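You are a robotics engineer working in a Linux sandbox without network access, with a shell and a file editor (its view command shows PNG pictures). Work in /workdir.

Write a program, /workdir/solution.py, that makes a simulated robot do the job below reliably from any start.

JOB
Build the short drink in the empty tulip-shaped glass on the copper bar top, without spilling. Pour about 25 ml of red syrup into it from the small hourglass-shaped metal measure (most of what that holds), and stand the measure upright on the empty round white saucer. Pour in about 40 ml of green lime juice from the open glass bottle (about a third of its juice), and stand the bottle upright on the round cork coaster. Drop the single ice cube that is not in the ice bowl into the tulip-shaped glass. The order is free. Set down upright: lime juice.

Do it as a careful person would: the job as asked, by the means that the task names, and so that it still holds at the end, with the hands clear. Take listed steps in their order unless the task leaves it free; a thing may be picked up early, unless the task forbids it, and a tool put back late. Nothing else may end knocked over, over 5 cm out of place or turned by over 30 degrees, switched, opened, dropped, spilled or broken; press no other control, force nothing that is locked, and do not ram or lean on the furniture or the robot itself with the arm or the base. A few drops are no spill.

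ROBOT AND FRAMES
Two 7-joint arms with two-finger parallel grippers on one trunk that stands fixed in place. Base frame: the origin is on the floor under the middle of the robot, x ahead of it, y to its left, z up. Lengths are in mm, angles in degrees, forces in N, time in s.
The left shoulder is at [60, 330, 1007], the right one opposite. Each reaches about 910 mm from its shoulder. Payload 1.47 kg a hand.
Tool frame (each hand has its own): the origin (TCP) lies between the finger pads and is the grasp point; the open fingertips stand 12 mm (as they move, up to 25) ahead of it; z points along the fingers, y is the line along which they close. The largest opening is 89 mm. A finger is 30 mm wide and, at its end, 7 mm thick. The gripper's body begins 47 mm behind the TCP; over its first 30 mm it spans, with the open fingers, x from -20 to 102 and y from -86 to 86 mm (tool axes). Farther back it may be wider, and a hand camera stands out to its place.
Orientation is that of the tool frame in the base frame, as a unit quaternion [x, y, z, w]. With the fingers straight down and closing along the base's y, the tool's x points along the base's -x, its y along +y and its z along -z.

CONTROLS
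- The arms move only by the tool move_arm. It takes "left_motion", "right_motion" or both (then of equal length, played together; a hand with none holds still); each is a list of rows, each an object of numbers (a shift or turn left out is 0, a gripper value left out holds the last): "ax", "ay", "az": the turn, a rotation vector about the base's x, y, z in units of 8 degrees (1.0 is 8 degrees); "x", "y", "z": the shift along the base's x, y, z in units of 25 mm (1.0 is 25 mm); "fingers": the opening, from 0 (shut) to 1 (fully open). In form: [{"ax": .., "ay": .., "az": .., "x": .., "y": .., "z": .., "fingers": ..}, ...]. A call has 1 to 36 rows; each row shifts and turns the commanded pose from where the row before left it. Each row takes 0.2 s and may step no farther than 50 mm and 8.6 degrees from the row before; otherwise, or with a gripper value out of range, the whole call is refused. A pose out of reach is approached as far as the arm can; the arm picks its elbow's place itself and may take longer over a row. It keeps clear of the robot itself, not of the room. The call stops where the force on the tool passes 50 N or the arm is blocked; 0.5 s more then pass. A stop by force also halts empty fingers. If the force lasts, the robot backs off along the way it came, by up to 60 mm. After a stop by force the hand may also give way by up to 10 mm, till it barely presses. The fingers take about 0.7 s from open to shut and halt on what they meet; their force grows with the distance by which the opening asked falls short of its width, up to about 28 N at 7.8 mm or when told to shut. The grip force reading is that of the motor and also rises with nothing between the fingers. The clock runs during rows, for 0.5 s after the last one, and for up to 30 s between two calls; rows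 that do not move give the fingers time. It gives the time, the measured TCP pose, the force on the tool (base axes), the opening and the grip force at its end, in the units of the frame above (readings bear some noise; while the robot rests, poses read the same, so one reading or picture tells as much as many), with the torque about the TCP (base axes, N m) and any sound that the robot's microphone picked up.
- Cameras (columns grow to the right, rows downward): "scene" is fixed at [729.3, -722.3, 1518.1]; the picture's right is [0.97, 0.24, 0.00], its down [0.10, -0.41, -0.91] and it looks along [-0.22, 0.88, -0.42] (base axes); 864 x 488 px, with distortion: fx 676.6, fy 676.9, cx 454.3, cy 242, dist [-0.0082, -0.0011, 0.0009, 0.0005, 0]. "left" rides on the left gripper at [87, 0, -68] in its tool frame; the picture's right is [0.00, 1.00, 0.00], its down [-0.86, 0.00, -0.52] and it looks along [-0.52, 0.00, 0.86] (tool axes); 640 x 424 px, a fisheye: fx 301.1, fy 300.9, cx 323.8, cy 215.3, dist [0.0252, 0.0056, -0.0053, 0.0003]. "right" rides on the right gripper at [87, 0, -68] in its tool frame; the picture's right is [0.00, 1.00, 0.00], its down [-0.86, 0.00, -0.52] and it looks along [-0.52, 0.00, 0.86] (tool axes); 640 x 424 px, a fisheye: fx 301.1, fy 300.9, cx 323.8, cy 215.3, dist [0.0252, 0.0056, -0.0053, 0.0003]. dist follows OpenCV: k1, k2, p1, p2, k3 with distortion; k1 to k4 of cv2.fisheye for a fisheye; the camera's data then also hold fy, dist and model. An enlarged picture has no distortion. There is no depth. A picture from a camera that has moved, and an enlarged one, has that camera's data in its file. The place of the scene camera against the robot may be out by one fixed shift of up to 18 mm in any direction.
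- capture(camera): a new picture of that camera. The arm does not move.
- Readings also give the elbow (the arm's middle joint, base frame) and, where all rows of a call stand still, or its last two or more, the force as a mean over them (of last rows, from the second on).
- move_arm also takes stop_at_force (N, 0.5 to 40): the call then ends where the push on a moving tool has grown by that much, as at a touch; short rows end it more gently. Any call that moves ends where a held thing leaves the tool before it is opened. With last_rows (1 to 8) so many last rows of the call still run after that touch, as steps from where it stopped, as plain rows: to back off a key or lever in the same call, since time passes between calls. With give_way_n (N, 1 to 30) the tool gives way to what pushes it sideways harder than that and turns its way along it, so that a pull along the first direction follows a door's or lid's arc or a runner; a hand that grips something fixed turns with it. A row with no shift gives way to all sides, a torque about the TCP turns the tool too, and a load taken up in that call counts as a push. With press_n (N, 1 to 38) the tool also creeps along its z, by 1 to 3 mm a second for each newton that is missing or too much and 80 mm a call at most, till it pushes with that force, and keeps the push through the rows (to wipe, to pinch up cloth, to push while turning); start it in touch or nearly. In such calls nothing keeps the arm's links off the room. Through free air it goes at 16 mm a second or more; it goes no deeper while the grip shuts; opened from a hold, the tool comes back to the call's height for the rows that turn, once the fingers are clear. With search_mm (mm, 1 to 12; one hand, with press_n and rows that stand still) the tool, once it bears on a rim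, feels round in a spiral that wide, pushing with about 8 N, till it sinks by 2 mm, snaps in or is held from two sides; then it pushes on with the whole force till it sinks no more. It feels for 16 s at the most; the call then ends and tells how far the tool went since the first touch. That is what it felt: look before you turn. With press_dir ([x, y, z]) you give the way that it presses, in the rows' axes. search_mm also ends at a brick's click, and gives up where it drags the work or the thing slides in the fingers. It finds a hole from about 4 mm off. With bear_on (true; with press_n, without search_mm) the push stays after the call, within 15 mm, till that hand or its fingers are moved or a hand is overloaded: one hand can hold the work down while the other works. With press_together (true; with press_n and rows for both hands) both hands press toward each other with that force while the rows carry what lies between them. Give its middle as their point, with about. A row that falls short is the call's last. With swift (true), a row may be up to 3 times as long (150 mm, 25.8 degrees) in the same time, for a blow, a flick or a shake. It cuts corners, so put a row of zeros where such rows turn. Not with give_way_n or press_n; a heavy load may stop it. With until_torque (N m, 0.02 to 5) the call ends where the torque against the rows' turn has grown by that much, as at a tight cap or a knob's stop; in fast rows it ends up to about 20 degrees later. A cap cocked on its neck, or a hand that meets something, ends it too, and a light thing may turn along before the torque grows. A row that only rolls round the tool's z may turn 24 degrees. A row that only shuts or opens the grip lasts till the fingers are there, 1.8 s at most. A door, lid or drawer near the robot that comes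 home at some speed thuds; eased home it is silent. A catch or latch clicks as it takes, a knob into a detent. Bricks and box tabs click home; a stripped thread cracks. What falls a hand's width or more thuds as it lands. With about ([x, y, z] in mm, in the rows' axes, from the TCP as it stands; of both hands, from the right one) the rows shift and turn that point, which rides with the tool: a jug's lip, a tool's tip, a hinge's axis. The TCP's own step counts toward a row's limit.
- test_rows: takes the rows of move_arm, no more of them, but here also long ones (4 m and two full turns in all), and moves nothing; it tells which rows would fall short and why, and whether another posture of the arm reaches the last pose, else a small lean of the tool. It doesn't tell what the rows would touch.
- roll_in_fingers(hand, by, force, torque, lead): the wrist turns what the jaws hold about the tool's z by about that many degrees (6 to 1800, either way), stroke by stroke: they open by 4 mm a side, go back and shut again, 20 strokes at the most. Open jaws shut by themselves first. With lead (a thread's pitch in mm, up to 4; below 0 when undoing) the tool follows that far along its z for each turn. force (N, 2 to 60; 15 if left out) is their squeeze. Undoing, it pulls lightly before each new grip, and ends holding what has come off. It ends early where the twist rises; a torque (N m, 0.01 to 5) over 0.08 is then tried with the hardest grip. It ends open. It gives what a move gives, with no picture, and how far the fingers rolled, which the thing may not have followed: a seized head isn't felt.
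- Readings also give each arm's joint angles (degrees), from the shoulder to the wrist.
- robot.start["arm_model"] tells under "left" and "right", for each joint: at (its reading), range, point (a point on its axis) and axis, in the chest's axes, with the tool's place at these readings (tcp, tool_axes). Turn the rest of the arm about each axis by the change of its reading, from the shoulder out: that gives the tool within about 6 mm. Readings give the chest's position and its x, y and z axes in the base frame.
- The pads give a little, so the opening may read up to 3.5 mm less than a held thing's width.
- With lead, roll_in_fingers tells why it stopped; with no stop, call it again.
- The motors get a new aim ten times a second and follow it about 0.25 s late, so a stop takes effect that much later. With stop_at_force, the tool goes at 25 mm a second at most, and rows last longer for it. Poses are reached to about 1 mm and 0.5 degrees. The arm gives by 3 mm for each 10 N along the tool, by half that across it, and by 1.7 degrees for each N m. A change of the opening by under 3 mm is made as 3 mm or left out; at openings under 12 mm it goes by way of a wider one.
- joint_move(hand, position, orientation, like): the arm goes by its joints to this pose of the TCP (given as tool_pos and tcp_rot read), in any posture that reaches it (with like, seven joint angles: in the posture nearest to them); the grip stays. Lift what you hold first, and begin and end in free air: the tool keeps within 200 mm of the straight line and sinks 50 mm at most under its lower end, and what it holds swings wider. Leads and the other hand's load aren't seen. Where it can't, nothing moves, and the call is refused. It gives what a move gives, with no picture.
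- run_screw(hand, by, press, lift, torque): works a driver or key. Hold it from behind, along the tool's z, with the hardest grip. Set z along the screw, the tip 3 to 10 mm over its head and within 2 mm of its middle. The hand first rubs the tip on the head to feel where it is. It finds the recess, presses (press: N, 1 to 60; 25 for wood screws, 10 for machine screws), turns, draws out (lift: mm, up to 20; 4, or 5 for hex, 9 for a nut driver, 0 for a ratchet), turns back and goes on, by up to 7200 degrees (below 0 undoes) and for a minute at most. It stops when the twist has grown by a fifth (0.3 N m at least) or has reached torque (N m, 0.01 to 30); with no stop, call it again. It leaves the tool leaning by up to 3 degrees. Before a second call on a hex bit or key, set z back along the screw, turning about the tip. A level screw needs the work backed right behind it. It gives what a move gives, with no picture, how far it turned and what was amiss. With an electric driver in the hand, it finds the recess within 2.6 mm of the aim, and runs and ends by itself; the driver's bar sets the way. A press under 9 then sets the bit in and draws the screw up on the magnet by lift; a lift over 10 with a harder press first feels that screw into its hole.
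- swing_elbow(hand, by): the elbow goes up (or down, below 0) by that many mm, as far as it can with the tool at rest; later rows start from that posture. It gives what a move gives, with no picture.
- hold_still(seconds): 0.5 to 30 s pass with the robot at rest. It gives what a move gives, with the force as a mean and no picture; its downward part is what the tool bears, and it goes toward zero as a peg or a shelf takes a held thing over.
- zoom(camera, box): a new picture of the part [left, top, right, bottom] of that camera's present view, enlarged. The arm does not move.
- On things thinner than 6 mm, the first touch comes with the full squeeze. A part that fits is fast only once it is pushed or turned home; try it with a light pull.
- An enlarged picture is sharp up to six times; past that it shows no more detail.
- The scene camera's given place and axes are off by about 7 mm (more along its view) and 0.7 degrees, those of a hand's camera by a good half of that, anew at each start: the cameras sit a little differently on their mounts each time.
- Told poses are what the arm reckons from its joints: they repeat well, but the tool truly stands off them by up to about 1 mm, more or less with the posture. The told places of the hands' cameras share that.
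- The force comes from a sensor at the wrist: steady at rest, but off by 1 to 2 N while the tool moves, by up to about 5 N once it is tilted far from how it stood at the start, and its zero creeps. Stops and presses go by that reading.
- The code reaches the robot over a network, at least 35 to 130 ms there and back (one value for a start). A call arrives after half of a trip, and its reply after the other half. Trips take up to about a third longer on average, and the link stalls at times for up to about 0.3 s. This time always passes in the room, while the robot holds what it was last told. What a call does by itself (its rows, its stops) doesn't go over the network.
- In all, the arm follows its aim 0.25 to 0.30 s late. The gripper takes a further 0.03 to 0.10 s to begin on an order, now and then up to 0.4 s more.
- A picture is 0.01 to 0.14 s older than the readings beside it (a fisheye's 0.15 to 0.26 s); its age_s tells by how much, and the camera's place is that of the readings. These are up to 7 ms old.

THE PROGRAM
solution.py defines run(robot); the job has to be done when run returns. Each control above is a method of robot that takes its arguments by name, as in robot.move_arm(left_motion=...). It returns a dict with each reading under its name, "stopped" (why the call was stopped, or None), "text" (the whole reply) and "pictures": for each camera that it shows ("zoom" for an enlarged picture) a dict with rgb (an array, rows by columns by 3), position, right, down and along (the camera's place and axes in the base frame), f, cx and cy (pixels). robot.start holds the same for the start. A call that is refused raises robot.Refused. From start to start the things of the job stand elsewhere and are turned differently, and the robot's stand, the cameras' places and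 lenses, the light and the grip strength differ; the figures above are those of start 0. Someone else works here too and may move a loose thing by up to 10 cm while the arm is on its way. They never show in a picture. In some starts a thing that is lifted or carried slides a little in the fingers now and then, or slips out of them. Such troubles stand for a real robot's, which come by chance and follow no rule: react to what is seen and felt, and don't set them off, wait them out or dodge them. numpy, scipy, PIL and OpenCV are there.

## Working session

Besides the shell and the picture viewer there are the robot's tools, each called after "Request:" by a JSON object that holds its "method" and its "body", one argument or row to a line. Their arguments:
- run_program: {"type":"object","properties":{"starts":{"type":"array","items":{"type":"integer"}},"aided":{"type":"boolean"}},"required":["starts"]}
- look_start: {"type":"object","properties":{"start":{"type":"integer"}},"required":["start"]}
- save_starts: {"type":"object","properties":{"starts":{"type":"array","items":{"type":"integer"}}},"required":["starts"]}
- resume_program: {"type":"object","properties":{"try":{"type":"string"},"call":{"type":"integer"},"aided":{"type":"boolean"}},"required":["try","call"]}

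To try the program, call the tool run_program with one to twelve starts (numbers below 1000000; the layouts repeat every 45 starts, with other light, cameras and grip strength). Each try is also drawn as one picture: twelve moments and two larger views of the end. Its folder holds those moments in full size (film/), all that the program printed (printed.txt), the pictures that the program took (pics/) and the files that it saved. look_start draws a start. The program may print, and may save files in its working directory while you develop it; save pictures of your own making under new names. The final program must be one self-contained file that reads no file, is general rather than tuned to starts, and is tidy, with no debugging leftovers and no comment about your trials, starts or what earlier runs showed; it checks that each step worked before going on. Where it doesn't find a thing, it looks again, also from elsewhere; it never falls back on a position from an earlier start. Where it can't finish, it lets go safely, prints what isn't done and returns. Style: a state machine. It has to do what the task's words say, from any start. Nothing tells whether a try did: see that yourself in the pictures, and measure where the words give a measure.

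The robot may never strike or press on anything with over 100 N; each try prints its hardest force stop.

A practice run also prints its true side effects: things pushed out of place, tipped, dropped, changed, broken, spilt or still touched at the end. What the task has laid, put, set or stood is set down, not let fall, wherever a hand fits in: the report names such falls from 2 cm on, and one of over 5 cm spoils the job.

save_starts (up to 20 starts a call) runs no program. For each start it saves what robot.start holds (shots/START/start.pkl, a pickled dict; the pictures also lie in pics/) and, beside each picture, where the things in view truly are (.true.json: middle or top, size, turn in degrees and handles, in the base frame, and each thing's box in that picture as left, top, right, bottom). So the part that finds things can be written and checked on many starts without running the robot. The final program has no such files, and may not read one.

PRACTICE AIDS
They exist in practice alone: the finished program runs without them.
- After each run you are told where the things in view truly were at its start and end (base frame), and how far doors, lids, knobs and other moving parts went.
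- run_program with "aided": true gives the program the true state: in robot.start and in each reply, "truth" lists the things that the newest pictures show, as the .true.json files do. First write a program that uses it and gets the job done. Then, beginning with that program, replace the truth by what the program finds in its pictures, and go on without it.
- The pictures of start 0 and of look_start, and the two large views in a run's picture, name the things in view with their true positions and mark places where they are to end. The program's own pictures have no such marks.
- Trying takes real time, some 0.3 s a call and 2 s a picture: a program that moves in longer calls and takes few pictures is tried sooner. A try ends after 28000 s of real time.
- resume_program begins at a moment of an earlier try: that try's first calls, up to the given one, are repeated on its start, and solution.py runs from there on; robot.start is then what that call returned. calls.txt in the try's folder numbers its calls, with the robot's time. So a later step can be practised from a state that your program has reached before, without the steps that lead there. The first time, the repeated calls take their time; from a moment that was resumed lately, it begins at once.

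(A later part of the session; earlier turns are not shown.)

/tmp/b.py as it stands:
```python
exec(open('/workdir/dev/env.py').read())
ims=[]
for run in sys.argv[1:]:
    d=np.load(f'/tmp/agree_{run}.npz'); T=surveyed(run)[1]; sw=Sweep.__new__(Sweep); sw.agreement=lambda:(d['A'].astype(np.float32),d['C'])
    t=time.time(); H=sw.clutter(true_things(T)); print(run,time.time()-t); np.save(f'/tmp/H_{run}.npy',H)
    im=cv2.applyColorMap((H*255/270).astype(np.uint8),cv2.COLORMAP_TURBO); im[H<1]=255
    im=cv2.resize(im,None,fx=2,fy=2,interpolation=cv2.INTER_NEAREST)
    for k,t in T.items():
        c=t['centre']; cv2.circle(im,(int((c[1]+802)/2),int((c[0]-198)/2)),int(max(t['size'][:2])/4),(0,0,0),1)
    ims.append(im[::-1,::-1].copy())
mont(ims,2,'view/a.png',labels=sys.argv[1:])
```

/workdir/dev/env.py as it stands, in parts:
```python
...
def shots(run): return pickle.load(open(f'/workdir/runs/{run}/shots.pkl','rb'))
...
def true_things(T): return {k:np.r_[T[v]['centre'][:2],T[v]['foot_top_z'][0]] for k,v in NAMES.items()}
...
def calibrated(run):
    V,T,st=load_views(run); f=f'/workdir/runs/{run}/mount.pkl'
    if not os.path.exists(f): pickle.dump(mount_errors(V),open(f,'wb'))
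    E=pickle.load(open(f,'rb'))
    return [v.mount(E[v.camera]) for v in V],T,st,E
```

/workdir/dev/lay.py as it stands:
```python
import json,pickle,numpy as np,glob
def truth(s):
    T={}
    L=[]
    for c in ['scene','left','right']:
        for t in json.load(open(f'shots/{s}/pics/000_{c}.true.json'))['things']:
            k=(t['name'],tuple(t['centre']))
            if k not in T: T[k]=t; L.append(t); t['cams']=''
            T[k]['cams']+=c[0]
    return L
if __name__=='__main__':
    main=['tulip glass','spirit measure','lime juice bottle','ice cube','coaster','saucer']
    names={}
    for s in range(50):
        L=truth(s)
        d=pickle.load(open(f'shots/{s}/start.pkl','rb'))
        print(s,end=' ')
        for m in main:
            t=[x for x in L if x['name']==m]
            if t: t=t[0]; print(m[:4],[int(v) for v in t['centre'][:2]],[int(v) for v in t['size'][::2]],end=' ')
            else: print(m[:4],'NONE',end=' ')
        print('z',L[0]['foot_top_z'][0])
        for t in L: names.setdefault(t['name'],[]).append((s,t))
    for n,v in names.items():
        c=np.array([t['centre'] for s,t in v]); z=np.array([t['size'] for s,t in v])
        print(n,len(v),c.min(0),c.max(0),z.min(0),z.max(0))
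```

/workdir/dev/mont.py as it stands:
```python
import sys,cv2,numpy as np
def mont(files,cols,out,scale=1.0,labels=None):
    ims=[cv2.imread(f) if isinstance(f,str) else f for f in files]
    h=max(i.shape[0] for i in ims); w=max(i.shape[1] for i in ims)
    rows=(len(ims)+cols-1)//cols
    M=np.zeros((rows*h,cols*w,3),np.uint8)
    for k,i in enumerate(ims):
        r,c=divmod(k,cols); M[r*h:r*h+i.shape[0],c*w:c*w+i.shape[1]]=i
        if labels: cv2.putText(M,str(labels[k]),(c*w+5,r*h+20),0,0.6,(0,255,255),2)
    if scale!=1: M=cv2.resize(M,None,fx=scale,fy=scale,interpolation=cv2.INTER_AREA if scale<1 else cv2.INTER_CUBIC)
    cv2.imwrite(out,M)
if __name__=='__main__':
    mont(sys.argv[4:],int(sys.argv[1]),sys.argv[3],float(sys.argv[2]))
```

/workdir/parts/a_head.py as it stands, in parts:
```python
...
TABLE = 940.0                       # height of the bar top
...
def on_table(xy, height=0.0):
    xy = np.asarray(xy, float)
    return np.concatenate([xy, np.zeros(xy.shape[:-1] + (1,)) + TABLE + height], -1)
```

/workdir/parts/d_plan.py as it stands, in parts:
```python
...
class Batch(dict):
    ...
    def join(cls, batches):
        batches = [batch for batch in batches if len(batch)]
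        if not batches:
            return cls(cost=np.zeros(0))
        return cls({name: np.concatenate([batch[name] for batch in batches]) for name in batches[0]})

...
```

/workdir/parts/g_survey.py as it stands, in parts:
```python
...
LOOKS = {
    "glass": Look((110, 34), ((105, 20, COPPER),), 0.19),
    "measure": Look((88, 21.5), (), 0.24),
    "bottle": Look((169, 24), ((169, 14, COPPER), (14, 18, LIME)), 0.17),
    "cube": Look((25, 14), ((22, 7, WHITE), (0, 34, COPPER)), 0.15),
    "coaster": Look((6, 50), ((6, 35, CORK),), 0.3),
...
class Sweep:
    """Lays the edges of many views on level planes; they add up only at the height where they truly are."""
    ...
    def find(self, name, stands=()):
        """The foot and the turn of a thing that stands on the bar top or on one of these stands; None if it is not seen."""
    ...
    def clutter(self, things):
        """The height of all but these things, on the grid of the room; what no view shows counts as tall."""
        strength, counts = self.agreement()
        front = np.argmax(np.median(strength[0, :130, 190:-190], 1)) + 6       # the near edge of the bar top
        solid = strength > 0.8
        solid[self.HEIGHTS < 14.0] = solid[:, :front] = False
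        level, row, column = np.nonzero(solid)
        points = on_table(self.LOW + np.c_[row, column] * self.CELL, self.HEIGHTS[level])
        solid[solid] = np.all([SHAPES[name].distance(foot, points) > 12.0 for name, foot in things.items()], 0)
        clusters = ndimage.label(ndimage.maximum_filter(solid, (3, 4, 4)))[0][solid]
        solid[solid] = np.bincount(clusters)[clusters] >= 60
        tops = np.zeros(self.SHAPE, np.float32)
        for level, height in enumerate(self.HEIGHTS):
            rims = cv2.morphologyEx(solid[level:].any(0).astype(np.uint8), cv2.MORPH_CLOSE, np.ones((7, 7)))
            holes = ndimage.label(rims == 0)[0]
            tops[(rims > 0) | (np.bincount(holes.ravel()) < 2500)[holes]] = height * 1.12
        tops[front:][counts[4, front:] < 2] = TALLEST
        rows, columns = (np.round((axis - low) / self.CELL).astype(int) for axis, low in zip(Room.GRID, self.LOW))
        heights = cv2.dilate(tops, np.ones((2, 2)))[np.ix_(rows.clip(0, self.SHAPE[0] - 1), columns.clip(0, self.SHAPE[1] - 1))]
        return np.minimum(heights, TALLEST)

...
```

```bash
cd /workdir; cat dev/x_common.py dev/x_shoot.py dev/x_pour.py dev/offplan.py dev/build.py
```

```text
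import pickle, time
NAMES = {'glass':'tulip glass','measure':'spirit measure','bottle':'lime juice bottle','cube':'ice cube','coaster':'coaster','saucer':'saucer'}
LOG = open('log.txt', 'w'); T0 = time.time()
np.set_printoptions(precision=1, suppress=True, linewidth=200)
def log(*a):
    print('%5.0f' % (time.time()-T0), *a, file=LOG, flush=True)
TRUTH = {}; HELD = []
def note_truth(r):
    for t in r.get('truth', []):
        key = t['name'] if t['name'] in NAMES.values() else (t['name'], round(t['centre'][0], -1), round(t['centre'][1], -1))
        if key == 'ice cube' and t['centre'][2] > 975 and t['centre'][1] < -700: continue
        if key in NAMES.values() and key in TRUTH and np.linalg.norm(np.subtract(t['centre'], TRUTH[key]['centre'])) > 1.5 and key not in HELD: log('   MOVED', NCALL, key, TRUTH[key]['centre'], t['centre'])
        TRUTH[key] = t
_call = Rig.call
NCALL = [0]
def call(self, control, **k):
    r = _call(self, control, **k); note_truth(r); NCALL[0] += 1
    extra = [x for x in r['text'].split('\n') if x and not x.startswith(('right_', 'chest', 'left_', 'clock', 'left joints allow', 'right joints allow')) and control not in ('capture', 'zoom')]
    extra = [x[:150] for x in extra if 'as much as was asked' not in x]
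    if extra: log('   #', NCALL[0], control, extra)
    return r
Rig.call = call
def true_room():
    things = {k: np.r_[TRUTH[v]['centre'][:2], TRUTH[v]['foot_top_z'][0]] for k, v in NAMES.items()}
    H = np.zeros((len(Room.GRID[0]), len(Room.GRID[1])))
    for k, t in TRUTH.items():
        if isinstance(k, tuple) and t.get('foot_top_z', [0, 0])[1] > TABLE:
            c = t['centre']; r = max(t['size'][:2])/2
            H = np.maximum(H, (t['foot_top_z'][1]-TABLE)*(np.hypot(Room.GRID[0][:, None]-c[0], Room.GRID[1]-c[1]) < r+3))
    return Room(Room.field_of(H), things, TRUTH['ice cube']['yaw'])
def survey(rig, xs=(330, 490, 660), ys=(140, 420)):
    H = np.zeros((len(Room.GRID[0]), len(Room.GRID[1]))); H[Room.GRID[0] > TABLE_FRONT] = 260
    field = Room.field_of(H); views = []
    def go(hand, eye, pitch, yaw=None):
        arm = rig.arms[hand]; n = 200; rng = rig.rng
        room = Room(field, {}, other=rig.outline(OTHER[hand]))
        off = rng.normal(0, 1, (n, 6))*rng.uniform(0, 1, (n, 1))
        y0 = bearing(eye-arm.shoulder)*0.5 if yaw is None else yaw
        p = camera_postures(arm, room, rig.joints(hand), eye+off[:, :3]*[25, 25, 15], y0+off[:, 3]*20, pitch+off[:, 4]*6, off[:, 5]*8, 0.3*(off**2).sum(1))
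        if not len(p): log('no posture', hand, eye); return False
        try: rig.travel(hand, p['q'][0], room)
        except Trouble as e: log('view failed', eye, e); return False
        if 0: log('view', hand, eye, p['eye'][0], np.degrees(p['q'][0]), 'got', np.degrees(rig.joints(hand)), 'c%.1f' % p['cost'][0], '%.0fs' % (time.time()-t), NCALL)
        return True
    def snap(hand):
        pic = rig.call('capture', camera=hand)['pictures'][hand]
        views.append(dict(pic, hand=hand, pose=rig.pose(hand), joints={h: rig.joints(h) for h in HANDS}, truth={k: TRUTH.get(v) for k, v in NAMES.items()}))
    for hand in HANDS:
        views.append(dict(rig.robot.start['pictures'][hand], hand=hand, pose=rig.pose(hand), joints={h: rig.joints(h) for h in HANDS}))
    EYES = [(300, 490), (290, 280), (310, 70), (450, 170), (600, 60), (740, 160), (590, 280), (730, 400), (610, 520), (460, 380), (440, 620)]
    SIDE = dict(left=1, right=-1)
    for hand in sorted(HANDS, key=lambda h: -SIDE[h]*rig.pose(h)[0][1]):
        x, y = EYES[0]
        if go(hand, np.array([x, SIDE[hand]*y, 1380.]), 72): snap(hand)
    for hand in HANDS:
        s = SIDE[hand]
        for x, y in EYES[1:]:
            if go(hand, np.array([x, s*y, 1370.]), np.interp(x, [300, 740], [72, 90])): snap(hand)
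        if go(hand, np.array([330, s*520, 1480.]), 62, -s*40): snap(hand)
    return views
_js = Rig.joint_step; STEPS = []
def joint_step(self, hand, q):
    q0 = self.joints(hand); ok = _js(self, hand, q); arm = self.arms[hand]; STEPS.append((hand, q0, q, self.joints(hand), self.joints(OTHER[hand]), ok))
    d = np.linalg.norm(arm.forward(self.joints(hand))[0]-arm.forward(q)[0], axis=1).max()
    if ok > 15: log('   step', NCALL, hand, 'from', np.degrees(q0), 'to', np.degrees(q), 'got', np.degrees(self.joints(hand)), 'off %.0f %.0f' % (d, ok))
    return ok
Rig.joint_step = joint_step
_jr = joint_route
def joint_route(arm, room, start, goal, opening, barred):
    r = _jr(arm, room, start, goal, opening, barred)
    if r is None: log('   no route', np.degrees(start), np.degrees(goal), room.spare(arm, np.array([start, goal]), opening))
    return r
def zoom_at(rig, cam, point, half):
    pic = rig.robot.start['pictures'][cam]
    if cam == 'scene':
        X = np.array([pic['right'], pic['down'], pic['along']]) @ (point-pic['position'])
        u, v = pic['f']*X[:2]/X[2]+[pic['cx'], pic['cy']]
    else:
        p, R = rig.pose(cam); X = CAMERA_AXES @ (R.T @ (point-p)-CAMERA_AT)
        r = np.hypot(*X[:2]); u, v = pic['f']*np.arctan2(r, X[2])*X[:2]/r+[pic['cx'], pic['cy']]
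    r = half*pic['f']/np.linalg.norm(X); h, w = pic['rgb'].shape[:2]
    try: return rig.call('zoom', camera=cam, box=np.clip([u-r, v-r, u+r, v+r], 0, [w, h, w, h]).tolist())['pictures']['zoom']
    except Trouble as e: log(e)

def tr(name):
    t = TRUTH[NAMES[name]]; return name, t['centre'], 'tilt', t['tilt']

SHOTS = []
def shoot(rig, tag, hand, pic=None, **k):
    pic = rig.call('capture', camera=hand)['pictures'][hand] if pic is None else pic
    SHOTS.append(dict(pic, tag=tag, hand=hand, pose=rig.pose(hand) if hand in HANDS else None, joints={h: rig.joints(h) for h in HANDS}, openings={h: rig.opening(h) for h in HANDS}, truth={k: TRUTH.get(v) for k, v in NAMES.items()}, **k))

def in_hand(rig, hand, plan, v):
    p, R = rig.pose(hand); t = TRUTH[NAMES[v]]
    return R.T@(t['centre']-p)-held_points(plan, SHAPES[v].height/2*UP[None])[0, 0], 'tilt', t['tilt'], 'open', rig.opening(hand)

def run(robot):
    try: run2(robot)
    except Exception: import traceback; log(traceback.format_exc()[-600:])
    finally: pickle.dump(SHOTS, open('shots.pkl', 'wb')); pickle.dump(STEPS, open('steps.pkl', 'wb'))

POURING = True
_js2 = Rig.joint_step
WATCH = [None]
def joint_step(self, hand, q):
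    ok = _js2(self, hand, q)
    if WATCH[0]:
        p = self.pose(hand)[0]; d = np.linalg.norm(p-TRUTH[NAMES[WATCH[0]]]['centre'])
        if d < 260: shoot(self, 'way '+WATCH[0], hand); log('  way', NCALL, 'd %.0f' % np.linalg.norm(p-TRUTH[NAMES[WATCH[0]]]['centre']))
    return ok
Rig.joint_step = joint_step
def juice_level(pic, foot, yaw):
    z = np.arange(5, 60, 0.1); P = foot+z[:, None, None]*UP+33.3*heading(yaw+np.linspace(-50, 50, 101))
    X = (P-pic['position'])@np.array([pic['right'], pic['down'], pic['along']]).T
    uv = (pic['f']*X[..., :2]/X[..., 2:]+[pic['cx'], pic['cy']]).astype(np.float32)
    I = cv2.remap(pic['rgb'], uv[..., 0], uv[..., 1], cv2.INTER_LINEAR, borderMode=cv2.BORDER_REPLICATE).astype(float)
    g = ndimage.gaussian_filter1d(np.median(np.log(I[..., 0]+5)-np.log(I[..., 1]+5), 1), 5, order=1)
    return z[np.argmax(g)]
def run2(robot):
    rig = Rig(robot); note_truth(robot.start); shoot(rig, 'start', 'scene', robot.start['pictures']['scene'])
    views = survey(rig); pickle.dump((views, TRUTH, robot.start), open('survey.pkl', 'wb'))
    def to_view(s):
        p, R = s['pose']; hb, hr = hand_balls(89.); c, r, _, _ = rig.arms[OTHER[s['hand']]].body(s['joints'][OTHER[s['hand']]], 89.)
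        return View(s, s['hand'], np.r_[np.c_[p+hb@R.T, hr+2][2:], np.c_[c, r]])
    E = mount_errors([to_view(s) for s in views]); pickle.dump(E, open('mount.pkl', 'wb'))
    def cal(s):
        v = to_view(s).mount(E[s['hand']]); return dict(s, position=v.position, right=v.axes[0], down=v.axes[1], along=v.axes[2])
    room = true_room(); log({k: v[:2].tolist() for k, v in room.things.items()})
    parked = {h: rig.outline(h) for h in HANDS}; park_q = {h: rig.joints(h) for h in HANDS}
    to_pour, to_stand = {'measure', 'bottle'}, set(TASKS); moves = []
    for attempt in range(12):
        if not to_stand: break
        room = replace(true_room(), field=room.field)
        if 'cube' not in to_stand: room = room.without('cube')
        moves = moves or plan_moves(rig.arms, room, parked, to_pour, to_stand)
        m = moves.pop(0)
        hand, plan, v = m.hand, m.plan, m.name; other = OTHER[hand]; arm = rig.arms[hand]
        room = replace(room, other=rig.outline(other))
        log('MOVE', NCALL, v, hand, m.pours, m.spot, {k: np.round(plan[k][0], 1).tolist() for k in ('cost', 'pitch', 'opening', 'foot', 'grasp_yaw', 'way_in', 'pour_yaw', 'pour_side', 'stand_yaw') if k in plan})
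        rig.fingers(hand, plan['opening'][0], plan['opening'][0])
        rig.travel(hand, plan["ready_q"][0], room)
        shoot(rig, 'ready '+v, hand); shoot(rig, 'watch ready '+v, other, zoom_at(rig, other, room.things[v]+50*UP, 150))
        if v == 'bottle': shoot(rig, 'z ready '+v, hand, zoom_at(rig, hand, room.things[v]+30*UP, 55))
        def moved(): return np.linalg.norm(true_room().things[v]-room.things[v]) > 5
        def back(): rig.travel(hand, park_q[hand], replace(true_room(), field=room.field, other=room.other)); moves.clear()
        if moved(): back(); continue
        planner = Planner(arm, room, 0.3, plan)
        plan = planner.approaches(plan, v, rig.joints(hand)); log('approach cost', plan['cost'])
        if not len(plan): back(); continue
        foot = room.things[v]; place, rot = upright_pose(plan, foot, plan['grasp_yaw'])
        rig.glide(hand, place+plan['way_in']*0.5, rot, CAREFUL); shoot(rig, 'half '+v, hand)
        if moved(): rig.glide(hand, place+plan['way_in'], rot, CAREFUL); back(); continue
        rig.glide(hand, place, rot, CAREFUL); shoot(rig, 'at '+v, hand)
        if moved(): rig.glide(hand, place+plan['way_in'], rot, CAREFUL); back(); continue
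        w0 = rig.weight(hand, 0.5); HELD[:] = [NAMES[v]]
        w = plan['width'][0]
        rig.fingers(hand, *np.arange(min(w+9, plan['opening'][0]), w-9, -3.2), 0, 0)
        shoot(rig, 'closed '+v, hand, foot=plan['foot'][0], pitch=plan['pitch'][0]); log('closed', NCALL, rig.state[hand+'_gripper_force'], in_hand(rig, hand, plan, v))
        if v == 'bottle': shoot(rig, 'z closed '+v, hand, zoom_at(rig, hand, foot+30*UP, 52)); standing = SHAPES[v].volume_at(juice_level(cal(SHOTS[-1]), foot, plan['grasp_yaw'][0]))
        rig.shift(hand, HOVER*UP, BRIMFUL)
        w1 = rig.weight(hand, 0.5); shoot(rig, 'lifted '+v, hand, foot=plan['foot'][0], pitch=plan['pitch'][0]); log('lifted', NCALL, 'weight %.3f' % (w1-w0), in_hand(rig, hand, plan, v))
        def carry(name):
            keys = carry_keys(plan, name)
            for ks in (keys[1:],):
                rig.glide(hand, np.concatenate([k[0] for k in ks]), np.concatenate([k[1] for k in ks]), BRIMFUL)
                shoot(rig, 'carry %s %s' % (name, v), hand, foot=plan['foot'][0], pitch=plan['pitch'][0]); ih = in_hand(rig, hand, plan, v)
                if np.abs(ih[0]).max() > 1.5 or ih[2] > 1: log('  carried', NCALL, ih)
            target = room.things['glass' if name == 'pour' else TASKS[v].stand]
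            shoot(rig, 'watch %s %s' % (name, v), other, zoom_at(rig, other, target+50*UP, 150)); shoot(rig, 'watch %s %s' % (name, v), 'scene', zoom_at(rig, 'scene', target+50*UP, 150))
            if np.linalg.norm(TRUTH[NAMES[v]]['centre']-rig.pose(hand)[0]) > 110: raise Trouble('dropped')
            for k in ('glass', 'saucer', 'coaster'):
                if np.linalg.norm(true_room().things[k]-room.things[k]) > 6: raise Trouble('moved '+k)
        def now(): return Batch(plan, q=rig.joints(hand)[None], cost=np.zeros(1), at=at[None], yaw=yaw)
        at, yaw = foot+HOVER*UP, plan['grasp_yaw']
        def retry(f):
            for planner.effort in (0.3, 1.5):
                p = f()
                if len(p): return p.best()
            raise Trouble('no replan')
        if m.pours:
            glass = room.things['glass']
            plan = retry(lambda: planner.set_downs(planner.pours(now(), v), v, m.spot)); log('replanned', plan['cost'], plan['pour_side'])
            carry('pour'); at, yaw = plan['pour_feet'][0, -1], plan['pour_yaw']
            log('at pour', NCALL, plan['pour_yaw']); shoot(rig, 'glass before '+v, other, zoom_at(rig, other, glass+55*UP, 75))
            def poses(tilts):
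                p, r = pour_poses(plan, v, glass, tilts); return p[0], r[0]
            if v == 'measure' and POURING:
                t = 54.; log(rig.play(hand, *poses(t*np.array([0.13, 0.42, 0.74, 1])), swift=True)); rig.weight(hand, 1.5)
                shoot(rig, 'tilt '+v, hand); rig.glide(hand, *poses(np.linspace(t, 0, 12)[1:]), BRISK)
            if v == 'bottle':
                def level():
                    p, R = rig.pose(hand); f = p+R@plan['foot'][0]
                    shoot(rig, 'z level', hand, zoom_at(rig, hand, f+30*UP, 52)); return SHAPES[v].volume_at(juice_level(cal(SHOTS[-1]), f, yaw[0]))
                v0 = level(); t = SHAPES[v].tilt_for(standing-40); log('juice', standing, v0, t)
                if POURING:
                    rig.glide(hand, *poses(np.linspace(0, 72, 13)[1:]), BRIMFUL); rig.glide(hand, *poses(np.linspace(72, t, 5)[1:]), Pace(40., 100., 4.)); rig.weight(hand, 2.)
                    rig.glide(hand, *poses(np.linspace(t, 0, 13)[1:]), BRISK); rig.weight(hand, 1.); log('juice', level())
            if POURING: rig.weight(hand, 1.5); shoot(rig, 'glass after '+v, other, zoom_at(rig, other, glass+55*UP, 75)); shoot(rig, 'after '+v, 'scene', zoom_at(rig, 'scene', glass+55*UP, 70)); shoot(rig, 'after '+v, hand)
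            planner.hint = plan; to_pour.discard(v)
        plan = retry(lambda: planner.set_downs(now(), v, m.spot)); log('replanned', plan['cost'])
        carry('stand')
        place, rot = upright_pose(plan, plan['stand_at'], plan['stand_yaw'])
        if v == 'cube' and m.spot is None: rig.glide(hand, place, rot, CAREFUL); shoot(rig, 'drop', hand)
        else:
            rig.glide(hand, place+19.5*UP, rot, CAREFUL)
            st = rig.play(hand, place+np.arange(18, -7, -1.5)[:, None]*UP, np.tile(rot, (17, 1, 1)), stop_at_force=3.0)
            log('down', NCALL, bool(st), rig.pose(hand)[0]-place, rig.state[hand+'_wrist_force'])
        w = rig.opening(hand)
        rig.fingers(hand, w+3, w+7, plan['release'][0], plan['release'][0]); shoot(rig, 'released '+v, hand)
        rig.shift(hand, plan['way_out'][0], CAREFUL); shoot(rig, 'left '+v, hand)
        log('left', NCALL, tr(v), plan['stand_at']); HELD[:] = []
        room.things[v] = plan['stand_at'][0]
        if m.spot is None: to_stand.discard(v)
        rig.travel(hand, park_q[hand], room); rig.fingers(hand, 89, 89); shoot(rig, 'parked '+v, hand)
    for h in ('scene',)+HANDS: shoot(rig, 'end', h, zoom_at(rig, h, room.things['glass']+55*UP, 75))
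import sys,time,pickle; sys.path.insert(0,'dev')
for f in ['a_head','b_things','c_arm','d_plan']: exec(open(f'parts/{f}.py').read())
from lay import truth
NAMES={'glass':'tulip glass','measure':'spirit measure','bottle':'lime juice bottle','cube':'ice cube','coaster':'coaster','saucer':'saucer'}
CLUT=[(438,390,33,156),(438,390,50,197),(489,486,29,165),(489,486,10,196),(525,-288,29,165),(525,-288,10,196),(406,516,36,172),(472,-182,42,70),(666,-156,51,154),(627,485,51,154),(515,-420,47,175),(450,-535,43,128),(665,-375,41,120),(418,-310,60,14),(531,643,100,50),(460,-660,50,250),(630,-635,35,156)]
def layout(s):
    L=truth(s); off=np.array([t for t in L if t['name']=='mint sprig'][0]['centre'][:2])-[438,390]
    at={k:on_table([t for t in L if t['name']==v][0]['centre'][:2]) for k,v in NAMES.items()}
    return at,[(np.array(c[:2])+off,c[2],c[3]) for c in CLUT],[t for t in L if t['name']=='ice cube'][0]['yaw']
def heights(cl,m=3):
    H=np.zeros((len(Room.GRID[0]),len(Room.GRID[1])))
    for c,r,h in cl: H=np.maximum(H,h*(np.hypot(Room.GRID[0][:,None]-c[0],Room.GRID[1]-c[1])<r+m))
    return H
def show(mv): return ' | '.join(f"{m.name[0]}{m.hand[0].upper()}{'P' if m.pours else ''}>{'S' if m.spot is None else m.spot[:2].astype(int)} w{m.plan['width'][0]:.0f} p{m.plan['pitch'][0]:.0f} c{m.plan['cost'][0]:.1f}"+(f" h{m.plan['stand_at'][0,2]-TABLE:.0f}" if m.name=='cube' else '') for m in mv or [])
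if __name__=='__main__':
  rng=np.random.default_rng(0)
  d=pickle.load(open(f'shots/0/start.pkl','rb'))
  arms={h:Arm(d['arm_model'][h],np.array(d['chest position']),rng) for h in HANDS}
  for s in map(int,sys.argv[1:]):
    at,cl,cy=layout(s); t0=time.time()
    room=Room(Room.field_of(heights(cl)),at,cy)
    mv=plan_moves(arms,room,dict(left=None,right=None),['measure','bottle'],TASKS)
    print(f'{s:2d}',show(mv),'%.0fs'%(time.time()-t0),flush=True)
import sys,glob
# usage: build.py [dev files...]  -> solution.py
parts=[p for p in sorted(glob.glob('parts/*.py'))]
skip=[a[1:] for a in sys.argv[1:] if a.startswith('-')]
src=''.join(open(p).read().rstrip('\n')+'\n\n\n' for p in parts if p.split('/')[1][0] not in skip).rstrip('\n')+'\n'
for f in sys.argv[1:]:
    if not f.startswith('-'): src+='\n\n'+open(f).read()
open('solution.py','w').write(src); compile(src,'solution.py','exec'); print(len(src.split('\n')),'lines')
```

```bash
cd /workdir; export OMP_NUM_THREADS=1 OPENBLAS_NUM_THREADS=1; python3 - <<'E'
import re
p='parts/a_head.py'; s=open(p).read()
s=s.replace("""    return np.concatenate([xy, np.zeros(xy.shape[:-1] + (1,)) + TABLE + height], -1)""","""    return np.concatenate([xy, (np.zeros(xy.shape[:-1]) + TABLE + height)[..., None]], -1)""")
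open(p,'w').write(s)
E
python3 /tmp/b.py 029_start6 029_start7 029_start8 029_start9 031_start13 031_start14 031_start15 031_start17
```

```text
029_start6 1.1563305854797363
029_start7 0.9136984348297119
029_start8 0.9141497611999512
029_start9 0.9532973766326904
031_start13 0.9422080516815186
031_start14 1.0365142822265625
031_start15 0.9588830471038818
031_start17 0.9250161647796631
```

View /workdir/view/a.png

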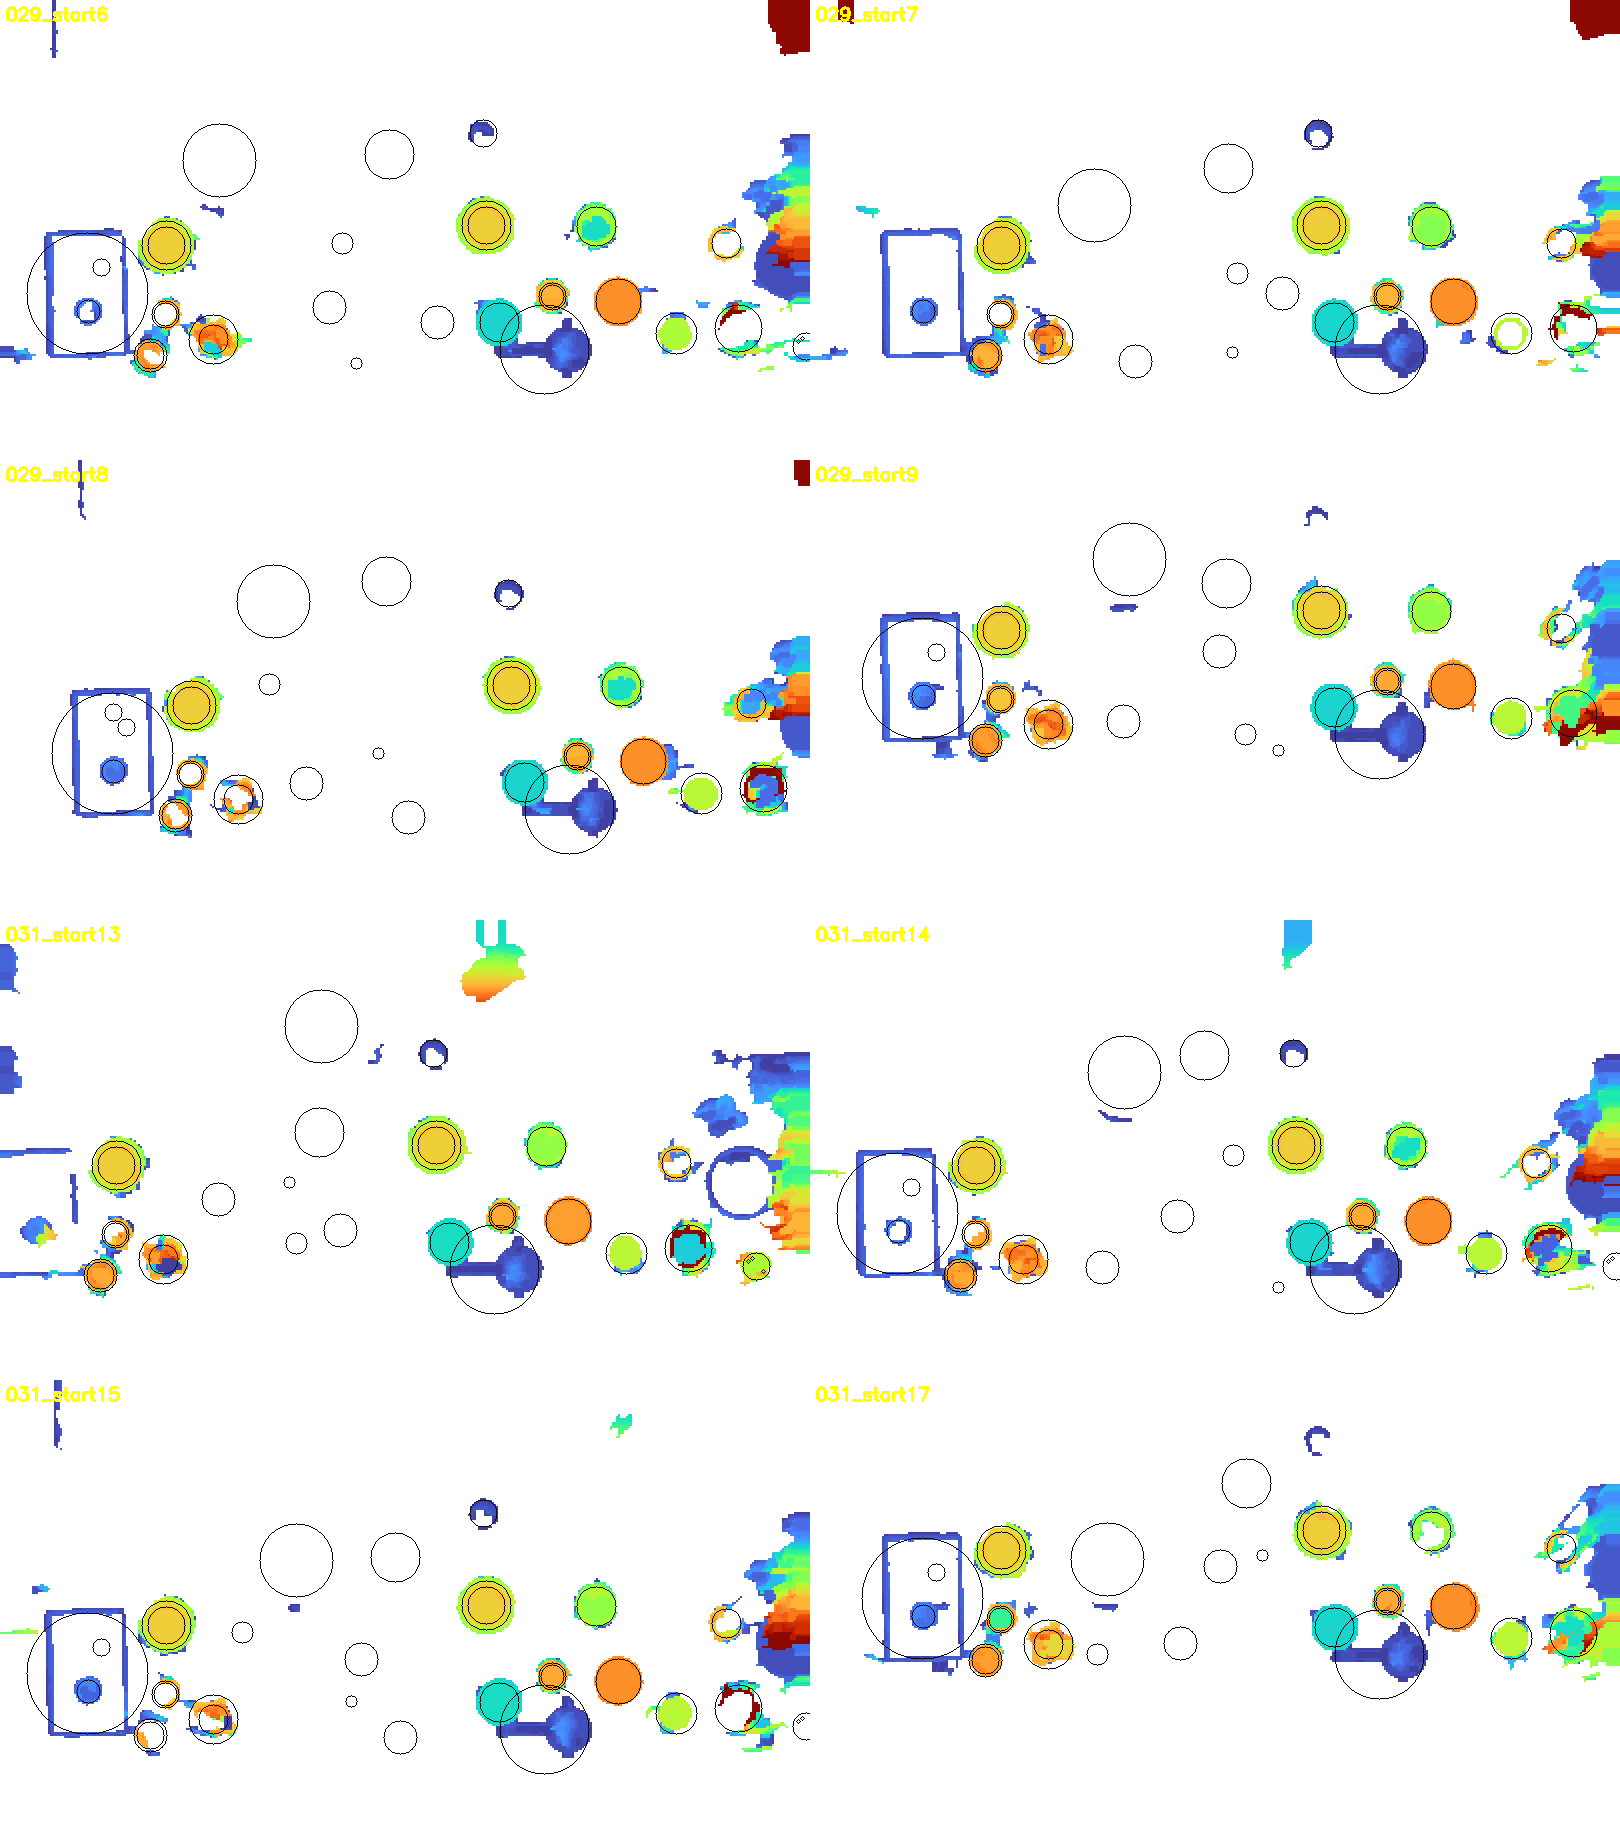

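```bash
cd /workdir; export OMP_NUM_THREADS=1 OPENBLAS_NUM_THREADS=1; python3 - <<'E'
p='parts/g_survey.py'; s=open(p).read()
old=s[s.index("            rims = cv2.morphologyEx"):s.index("        tops[front:][counts")]
new="""            rims = cv2.morphologyEx(solid[level:].any(0).astype(np.uint8), cv2.MORPH_CLOSE, np.ones((9, 9)))
            for rim in cv2.findContours(rims, cv2.RETR_EXTERNAL, cv2.CHAIN_APPROX_SIMPLE)[0]:
                one_thing = cv2.minEnclosingCircle(rim)[1] * self.CELL < 65.0
                cv2.fillPoly(tops, [cv2.convexHull(rim) if one_thing else rim], height * 1.12)
"""
s=s.replace(old,new); open(p,'w').write(s)
E
python3 /tmp/b.py 029_start6 029_start7 029_start8 029_start9 031_start13 031_start14 031_start15 031_start17
cat > /tmp/f.py <<'E'
exec(open('/workdir/dev/env.py').read())
for run in sys.argv[1:]:
    V,T,st,E=calibrated(run); t=time.time(); sw=Sweep(V); tt=true_things(T); out=[]
    for n in LOOKS:
        r=sw.find(n)
        out.append(f"{n} "+('NONE' if r is None else str((r[0]-tt[n])[:2])+(' yaw %.0f'%((r[1]-T['ice cube']['yaw']+45)%90-45) if n=='cube' else '')))
    print(run,' '.join(out),'%.0fs'%(time.time()-t),flush=True)
E
(python3 /tmp/f.py 029_start{6,7,8,9,10,11} > /tmp/f1.txt 2>&1 &) ; python3 /tmp/f.py 031_start{12,13,14,15,16,17}; sleep 5; cat /tmp/f1.txt
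```

```text
029_start6 0.8459160327911377
029_start7 0.6267707347869873
029_start8 0.6460788249969482
029_start9 0.7606625556945801
031_start13 0.6279397010803223
031_start14 0.601651668548584
031_start15 0.6464588642120361
031_start17 0.5998456478118896
031_start12 glass [0.1 0.1] measure [-1.2 -0.5] bottle [ 0.  -0.5] cube [-0.1 -0.5] yaw 1 coaster [0.7 0.6] saucer [-0.2  0.2] 11s
031_start13 glass [ 0.1 -2.2] measure [-0.9 -2.3] bottle [ 0.7 -1.7] cube [ 0.7 -2.1] yaw -4 coaster [ 0.6 -1.3] saucer [-0.2 -0.7] 11s
031_start14 glass [-0.7 -1.8] measure [-1.2 -0.9] bottle [-0.  -1.1] cube [-0.8 -0.8] yaw -4 coaster [-0.2 -0.7] saucer [-0.6 -0.7] 11s
031_start15 glass [ 0.3 -0.7] measure [-1.2 -0.2] bottle [ 0.3 -0.3] cube [ 0.4 -0.7] yaw 5 coaster [ 1.  -0.2] saucer [ 0.2 -0. ] 11s
031_start16 glass [-0.1 -0.1] measure [-0.2 -1.5] bottle [ 1.1 -1.6] cube [ 1.1 -1.2] yaw 14 coaster [ 1.  -0.9] saucer [ 0.4 -1.6] 11s
031_start17 glass [-0.4 -1.6] measure [-0.9 -2.7] bottle [-0.2 -1.6] cube [-1.3 -1.7] yaw -5 coaster [ 0.1 -1.3] saucer [-0.1 -1.6] 10s
029_start6 glass [-1.4  1.2] measure [-1.7 -0.5] bottle [-1.  -0.3] cube [-1.4  0.2] yaw -1 coaster [-1.3  1.4] saucer [-2.3  0.9] 12s
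029_start7 glass [-1.5 -1.1] measure [-1.9 -2.3] bottle [-1.1 -1.7] cube [-1.2 -1.2] yaw -7 coaster [-0.9 -0.5] saucer [-1.3 -1.3] 11s
029_start8 glass [-0.  -1.3] measure [-0.7 -1.9] bottle [ 0.  -1.3] cube [ 0.  -1.2] yaw -2 coaster [ 0.2 -1.8] saucer [-0.3 -1.4] 11s
029_start9 glass [0.4 0.7] measure [ 0.1 -1.4] bottle [ 0.7 -0.7] cube [0.9 0.8] yaw -4 coaster [0.6 1.8] saucer [-0.2  1.5] 11s
029_start10 glass [-1.8 -1.2] measure [-1.9 -2.2] bottle [-1.9 -1.7] cube [-1.3 -2.4] yaw -1 coaster [ 0.  -1.7] saucer [-1.1 -1.4] 11s
029_start11 glass [ 0.5 -0.8] measure [-0.3 -1. ] bottle [ 0.8 -1. ] cube [ 0.8 -0.9] yaw 0 coaster [ 0.9 -0.4] saucer [0.1 0.2] 10s
```

View /workdir/view/a.png

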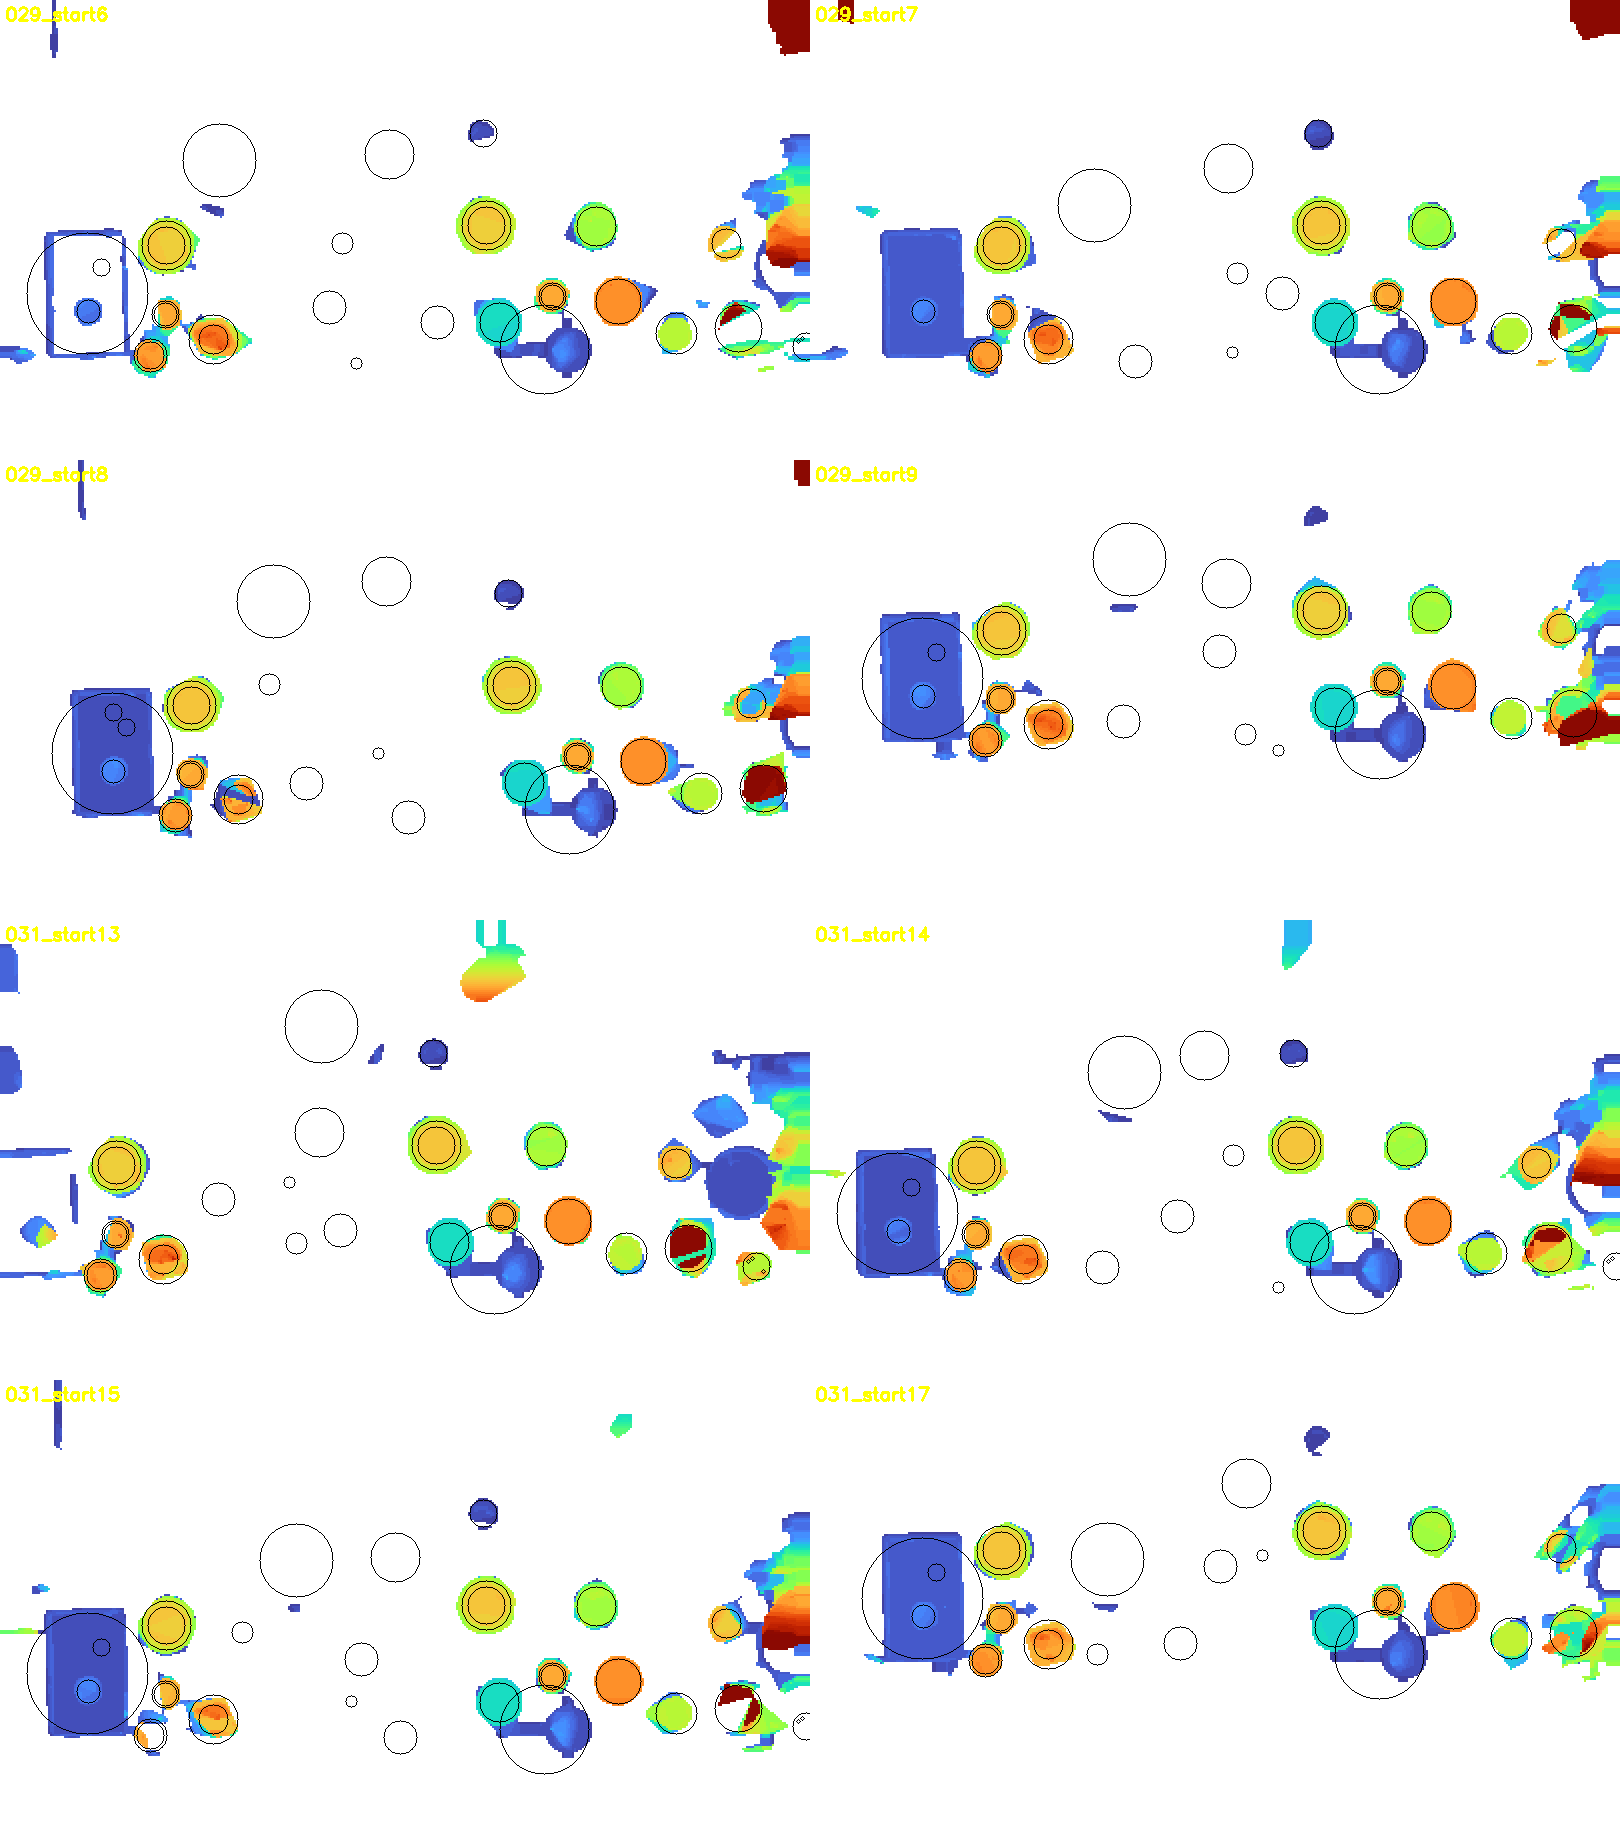

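```bash
cd /workdir; export OMP_NUM_THREADS=1 OPENBLAS_NUM_THREADS=1; cut -c1-260 runs/031_start13/log.txt | tail -22; cat > /tmp/z.py <<'E'
exec(open('/workdir/dev/env.py').read())
S=shots('031_start14')
for s in S:
    if s['tag'].startswith(('watch pour','glass','end')) and s['hand']!='scene':
        p,R=s['pose']; print(s['tag'],s['hand'],s['rgb'].shape,np.round(R.T@np.array(s['along']),3).tolist(),np.round(R.T@np.array(s['right']),3).tolist(),round(s['f']),round(s['cx']),round(s['cy']),np.round(R.T@(np.array(s['position'])-p),1))
ims=[];labs=[]
for run in ['031_start14','031_start15','031_start17']:
    for s in shots(run):
        if s['tag'] in('glass after bottle','end') and s['hand']!='scene': ims.append(cv2.resize(s['rgb'][...,::-1],(420,420))); labs.append(run[-2:]+' '+s['tag']+' '+s['hand'])
mont(ims,3,'view/a.png',labels=labs)
E
python3 /tmp/z.py
```

```text
  288 lifted [86] weight 0.900 (array([-0.2, -0. ,  1.1]), 'tilt', 0, 'open', 41.5)
  290 replanned [3.7] [0.]
  308 at pour [90] [-32.7]
  318 None
  340 replanned [1.7]
  359 down [106] True [[ 0.3 -0.2  0.8]] [0.1, 0.6, 0.0]
  364 left [110] ('measure', [905.0, 174.0, 990.0], 'tilt', 0) [[904. 175. 946.]]
  370 MOVE [114] bottle left True None {'cost': 5.2, 'pitch': 20.1, 'opening': 89.0, 'foot': [-59.8, 0.0, 29.1], 'grasp_yaw': 103.0, 'way_in': [5.3, -22.8, 89.6], 'pour_yaw': 11.1, 'pour_side': -90.0, 'stand_yaw': -19.9}
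  379 approach cost [0.7]
  389 closed [128] 25.7 (array([0.8, 0.4, 0.8]), 'tilt', 0, 'open', 70.8)
  394 lifted [132] weight 3.390 (array([-12.4,   0.5,   5.6]), 'tilt', 0, 'open', 70.8)
  396 replanned [4.1] [-90.]
  400    # 133 move_arm ['stopped in row 7 (left hand): the held thing left the tool; the commanded pose is now the measured one']
  400  at, yaw = plan['pour_feet'][0, -1], plan['pour_yaw']
    ~~~~~^^^^^^^^
  File "solution.py", line 1368, in carry
    rig.glide(hand, np.concatenate([k[0] for k in ks]), np.concatenate([k[1] for k in ks]), BRIMFUL)
    ~~~~~~~~~^^^^^^^^^^^^^^^^^^^^^^^^^^^^^^^^^^^^^^^^^^^^^^^^^^^^^^^^^^^^^^^^^^^^^^^^^^^^^^^^^^^^^^^
  File "solution.py", line 905, in glide
    raise Trouble(f"the {hand} arm did not get through: {stopped or 'out of reach'}")
<run_path>.Trouble: the left arm did not get through: stopped in row 7 (left hand): the held thing left the tool; the commanded pose is now the measured one

watch pour measure right (640, 640, 3) [-0.518, 0.001, 0.856] [-0.0, 1.0, -0.002] 1052 1091 608 [ 85.2  -0.5 -67.9]
glass before measure right (640, 640, 3) [-0.518, 0.001, 0.856] [-0.0, 1.0, -0.002] 2161 1826 865 [ 85.2  -0.5 -67.9]
glass after measure right (640, 640, 3) [-0.518, 0.001, 0.856] [-0.0, 1.0, -0.002] 2164 1828 866 [ 85.2  -0.5 -67.8]
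watch pour bottle right (640, 640, 3) [-0.518, 0.001, 0.856] [-0.0, 1.0, -0.002] 1052 1091 608 [ 85.1  -0.6 -67.8]
glass before bottle right (640, 640, 3) [-0.518, 0.001, 0.856] [-0.0, 1.0, -0.002] 2164 1828 866 [ 85.1  -0.6 -67.8]
glass after bottle right (640, 640, 3) [-0.518, 0.001, 0.856] [-0.0, 1.0, -0.002] 2164 1828 866 [ 85.2  -0.5 -67.8]
end left (640, 640, 3) [-0.517, 0.001, 0.856] [-0.001, 1.0, -0.002] 2190 -871 678 [ 86.1   1.1 -67.8]
end right (640, 640, 3) [-0.518, 0.001, 0.856] [-0.0, 1.0, -0.002] 2164 1828 867 [ 85.2  -0.5 -67.8]
```

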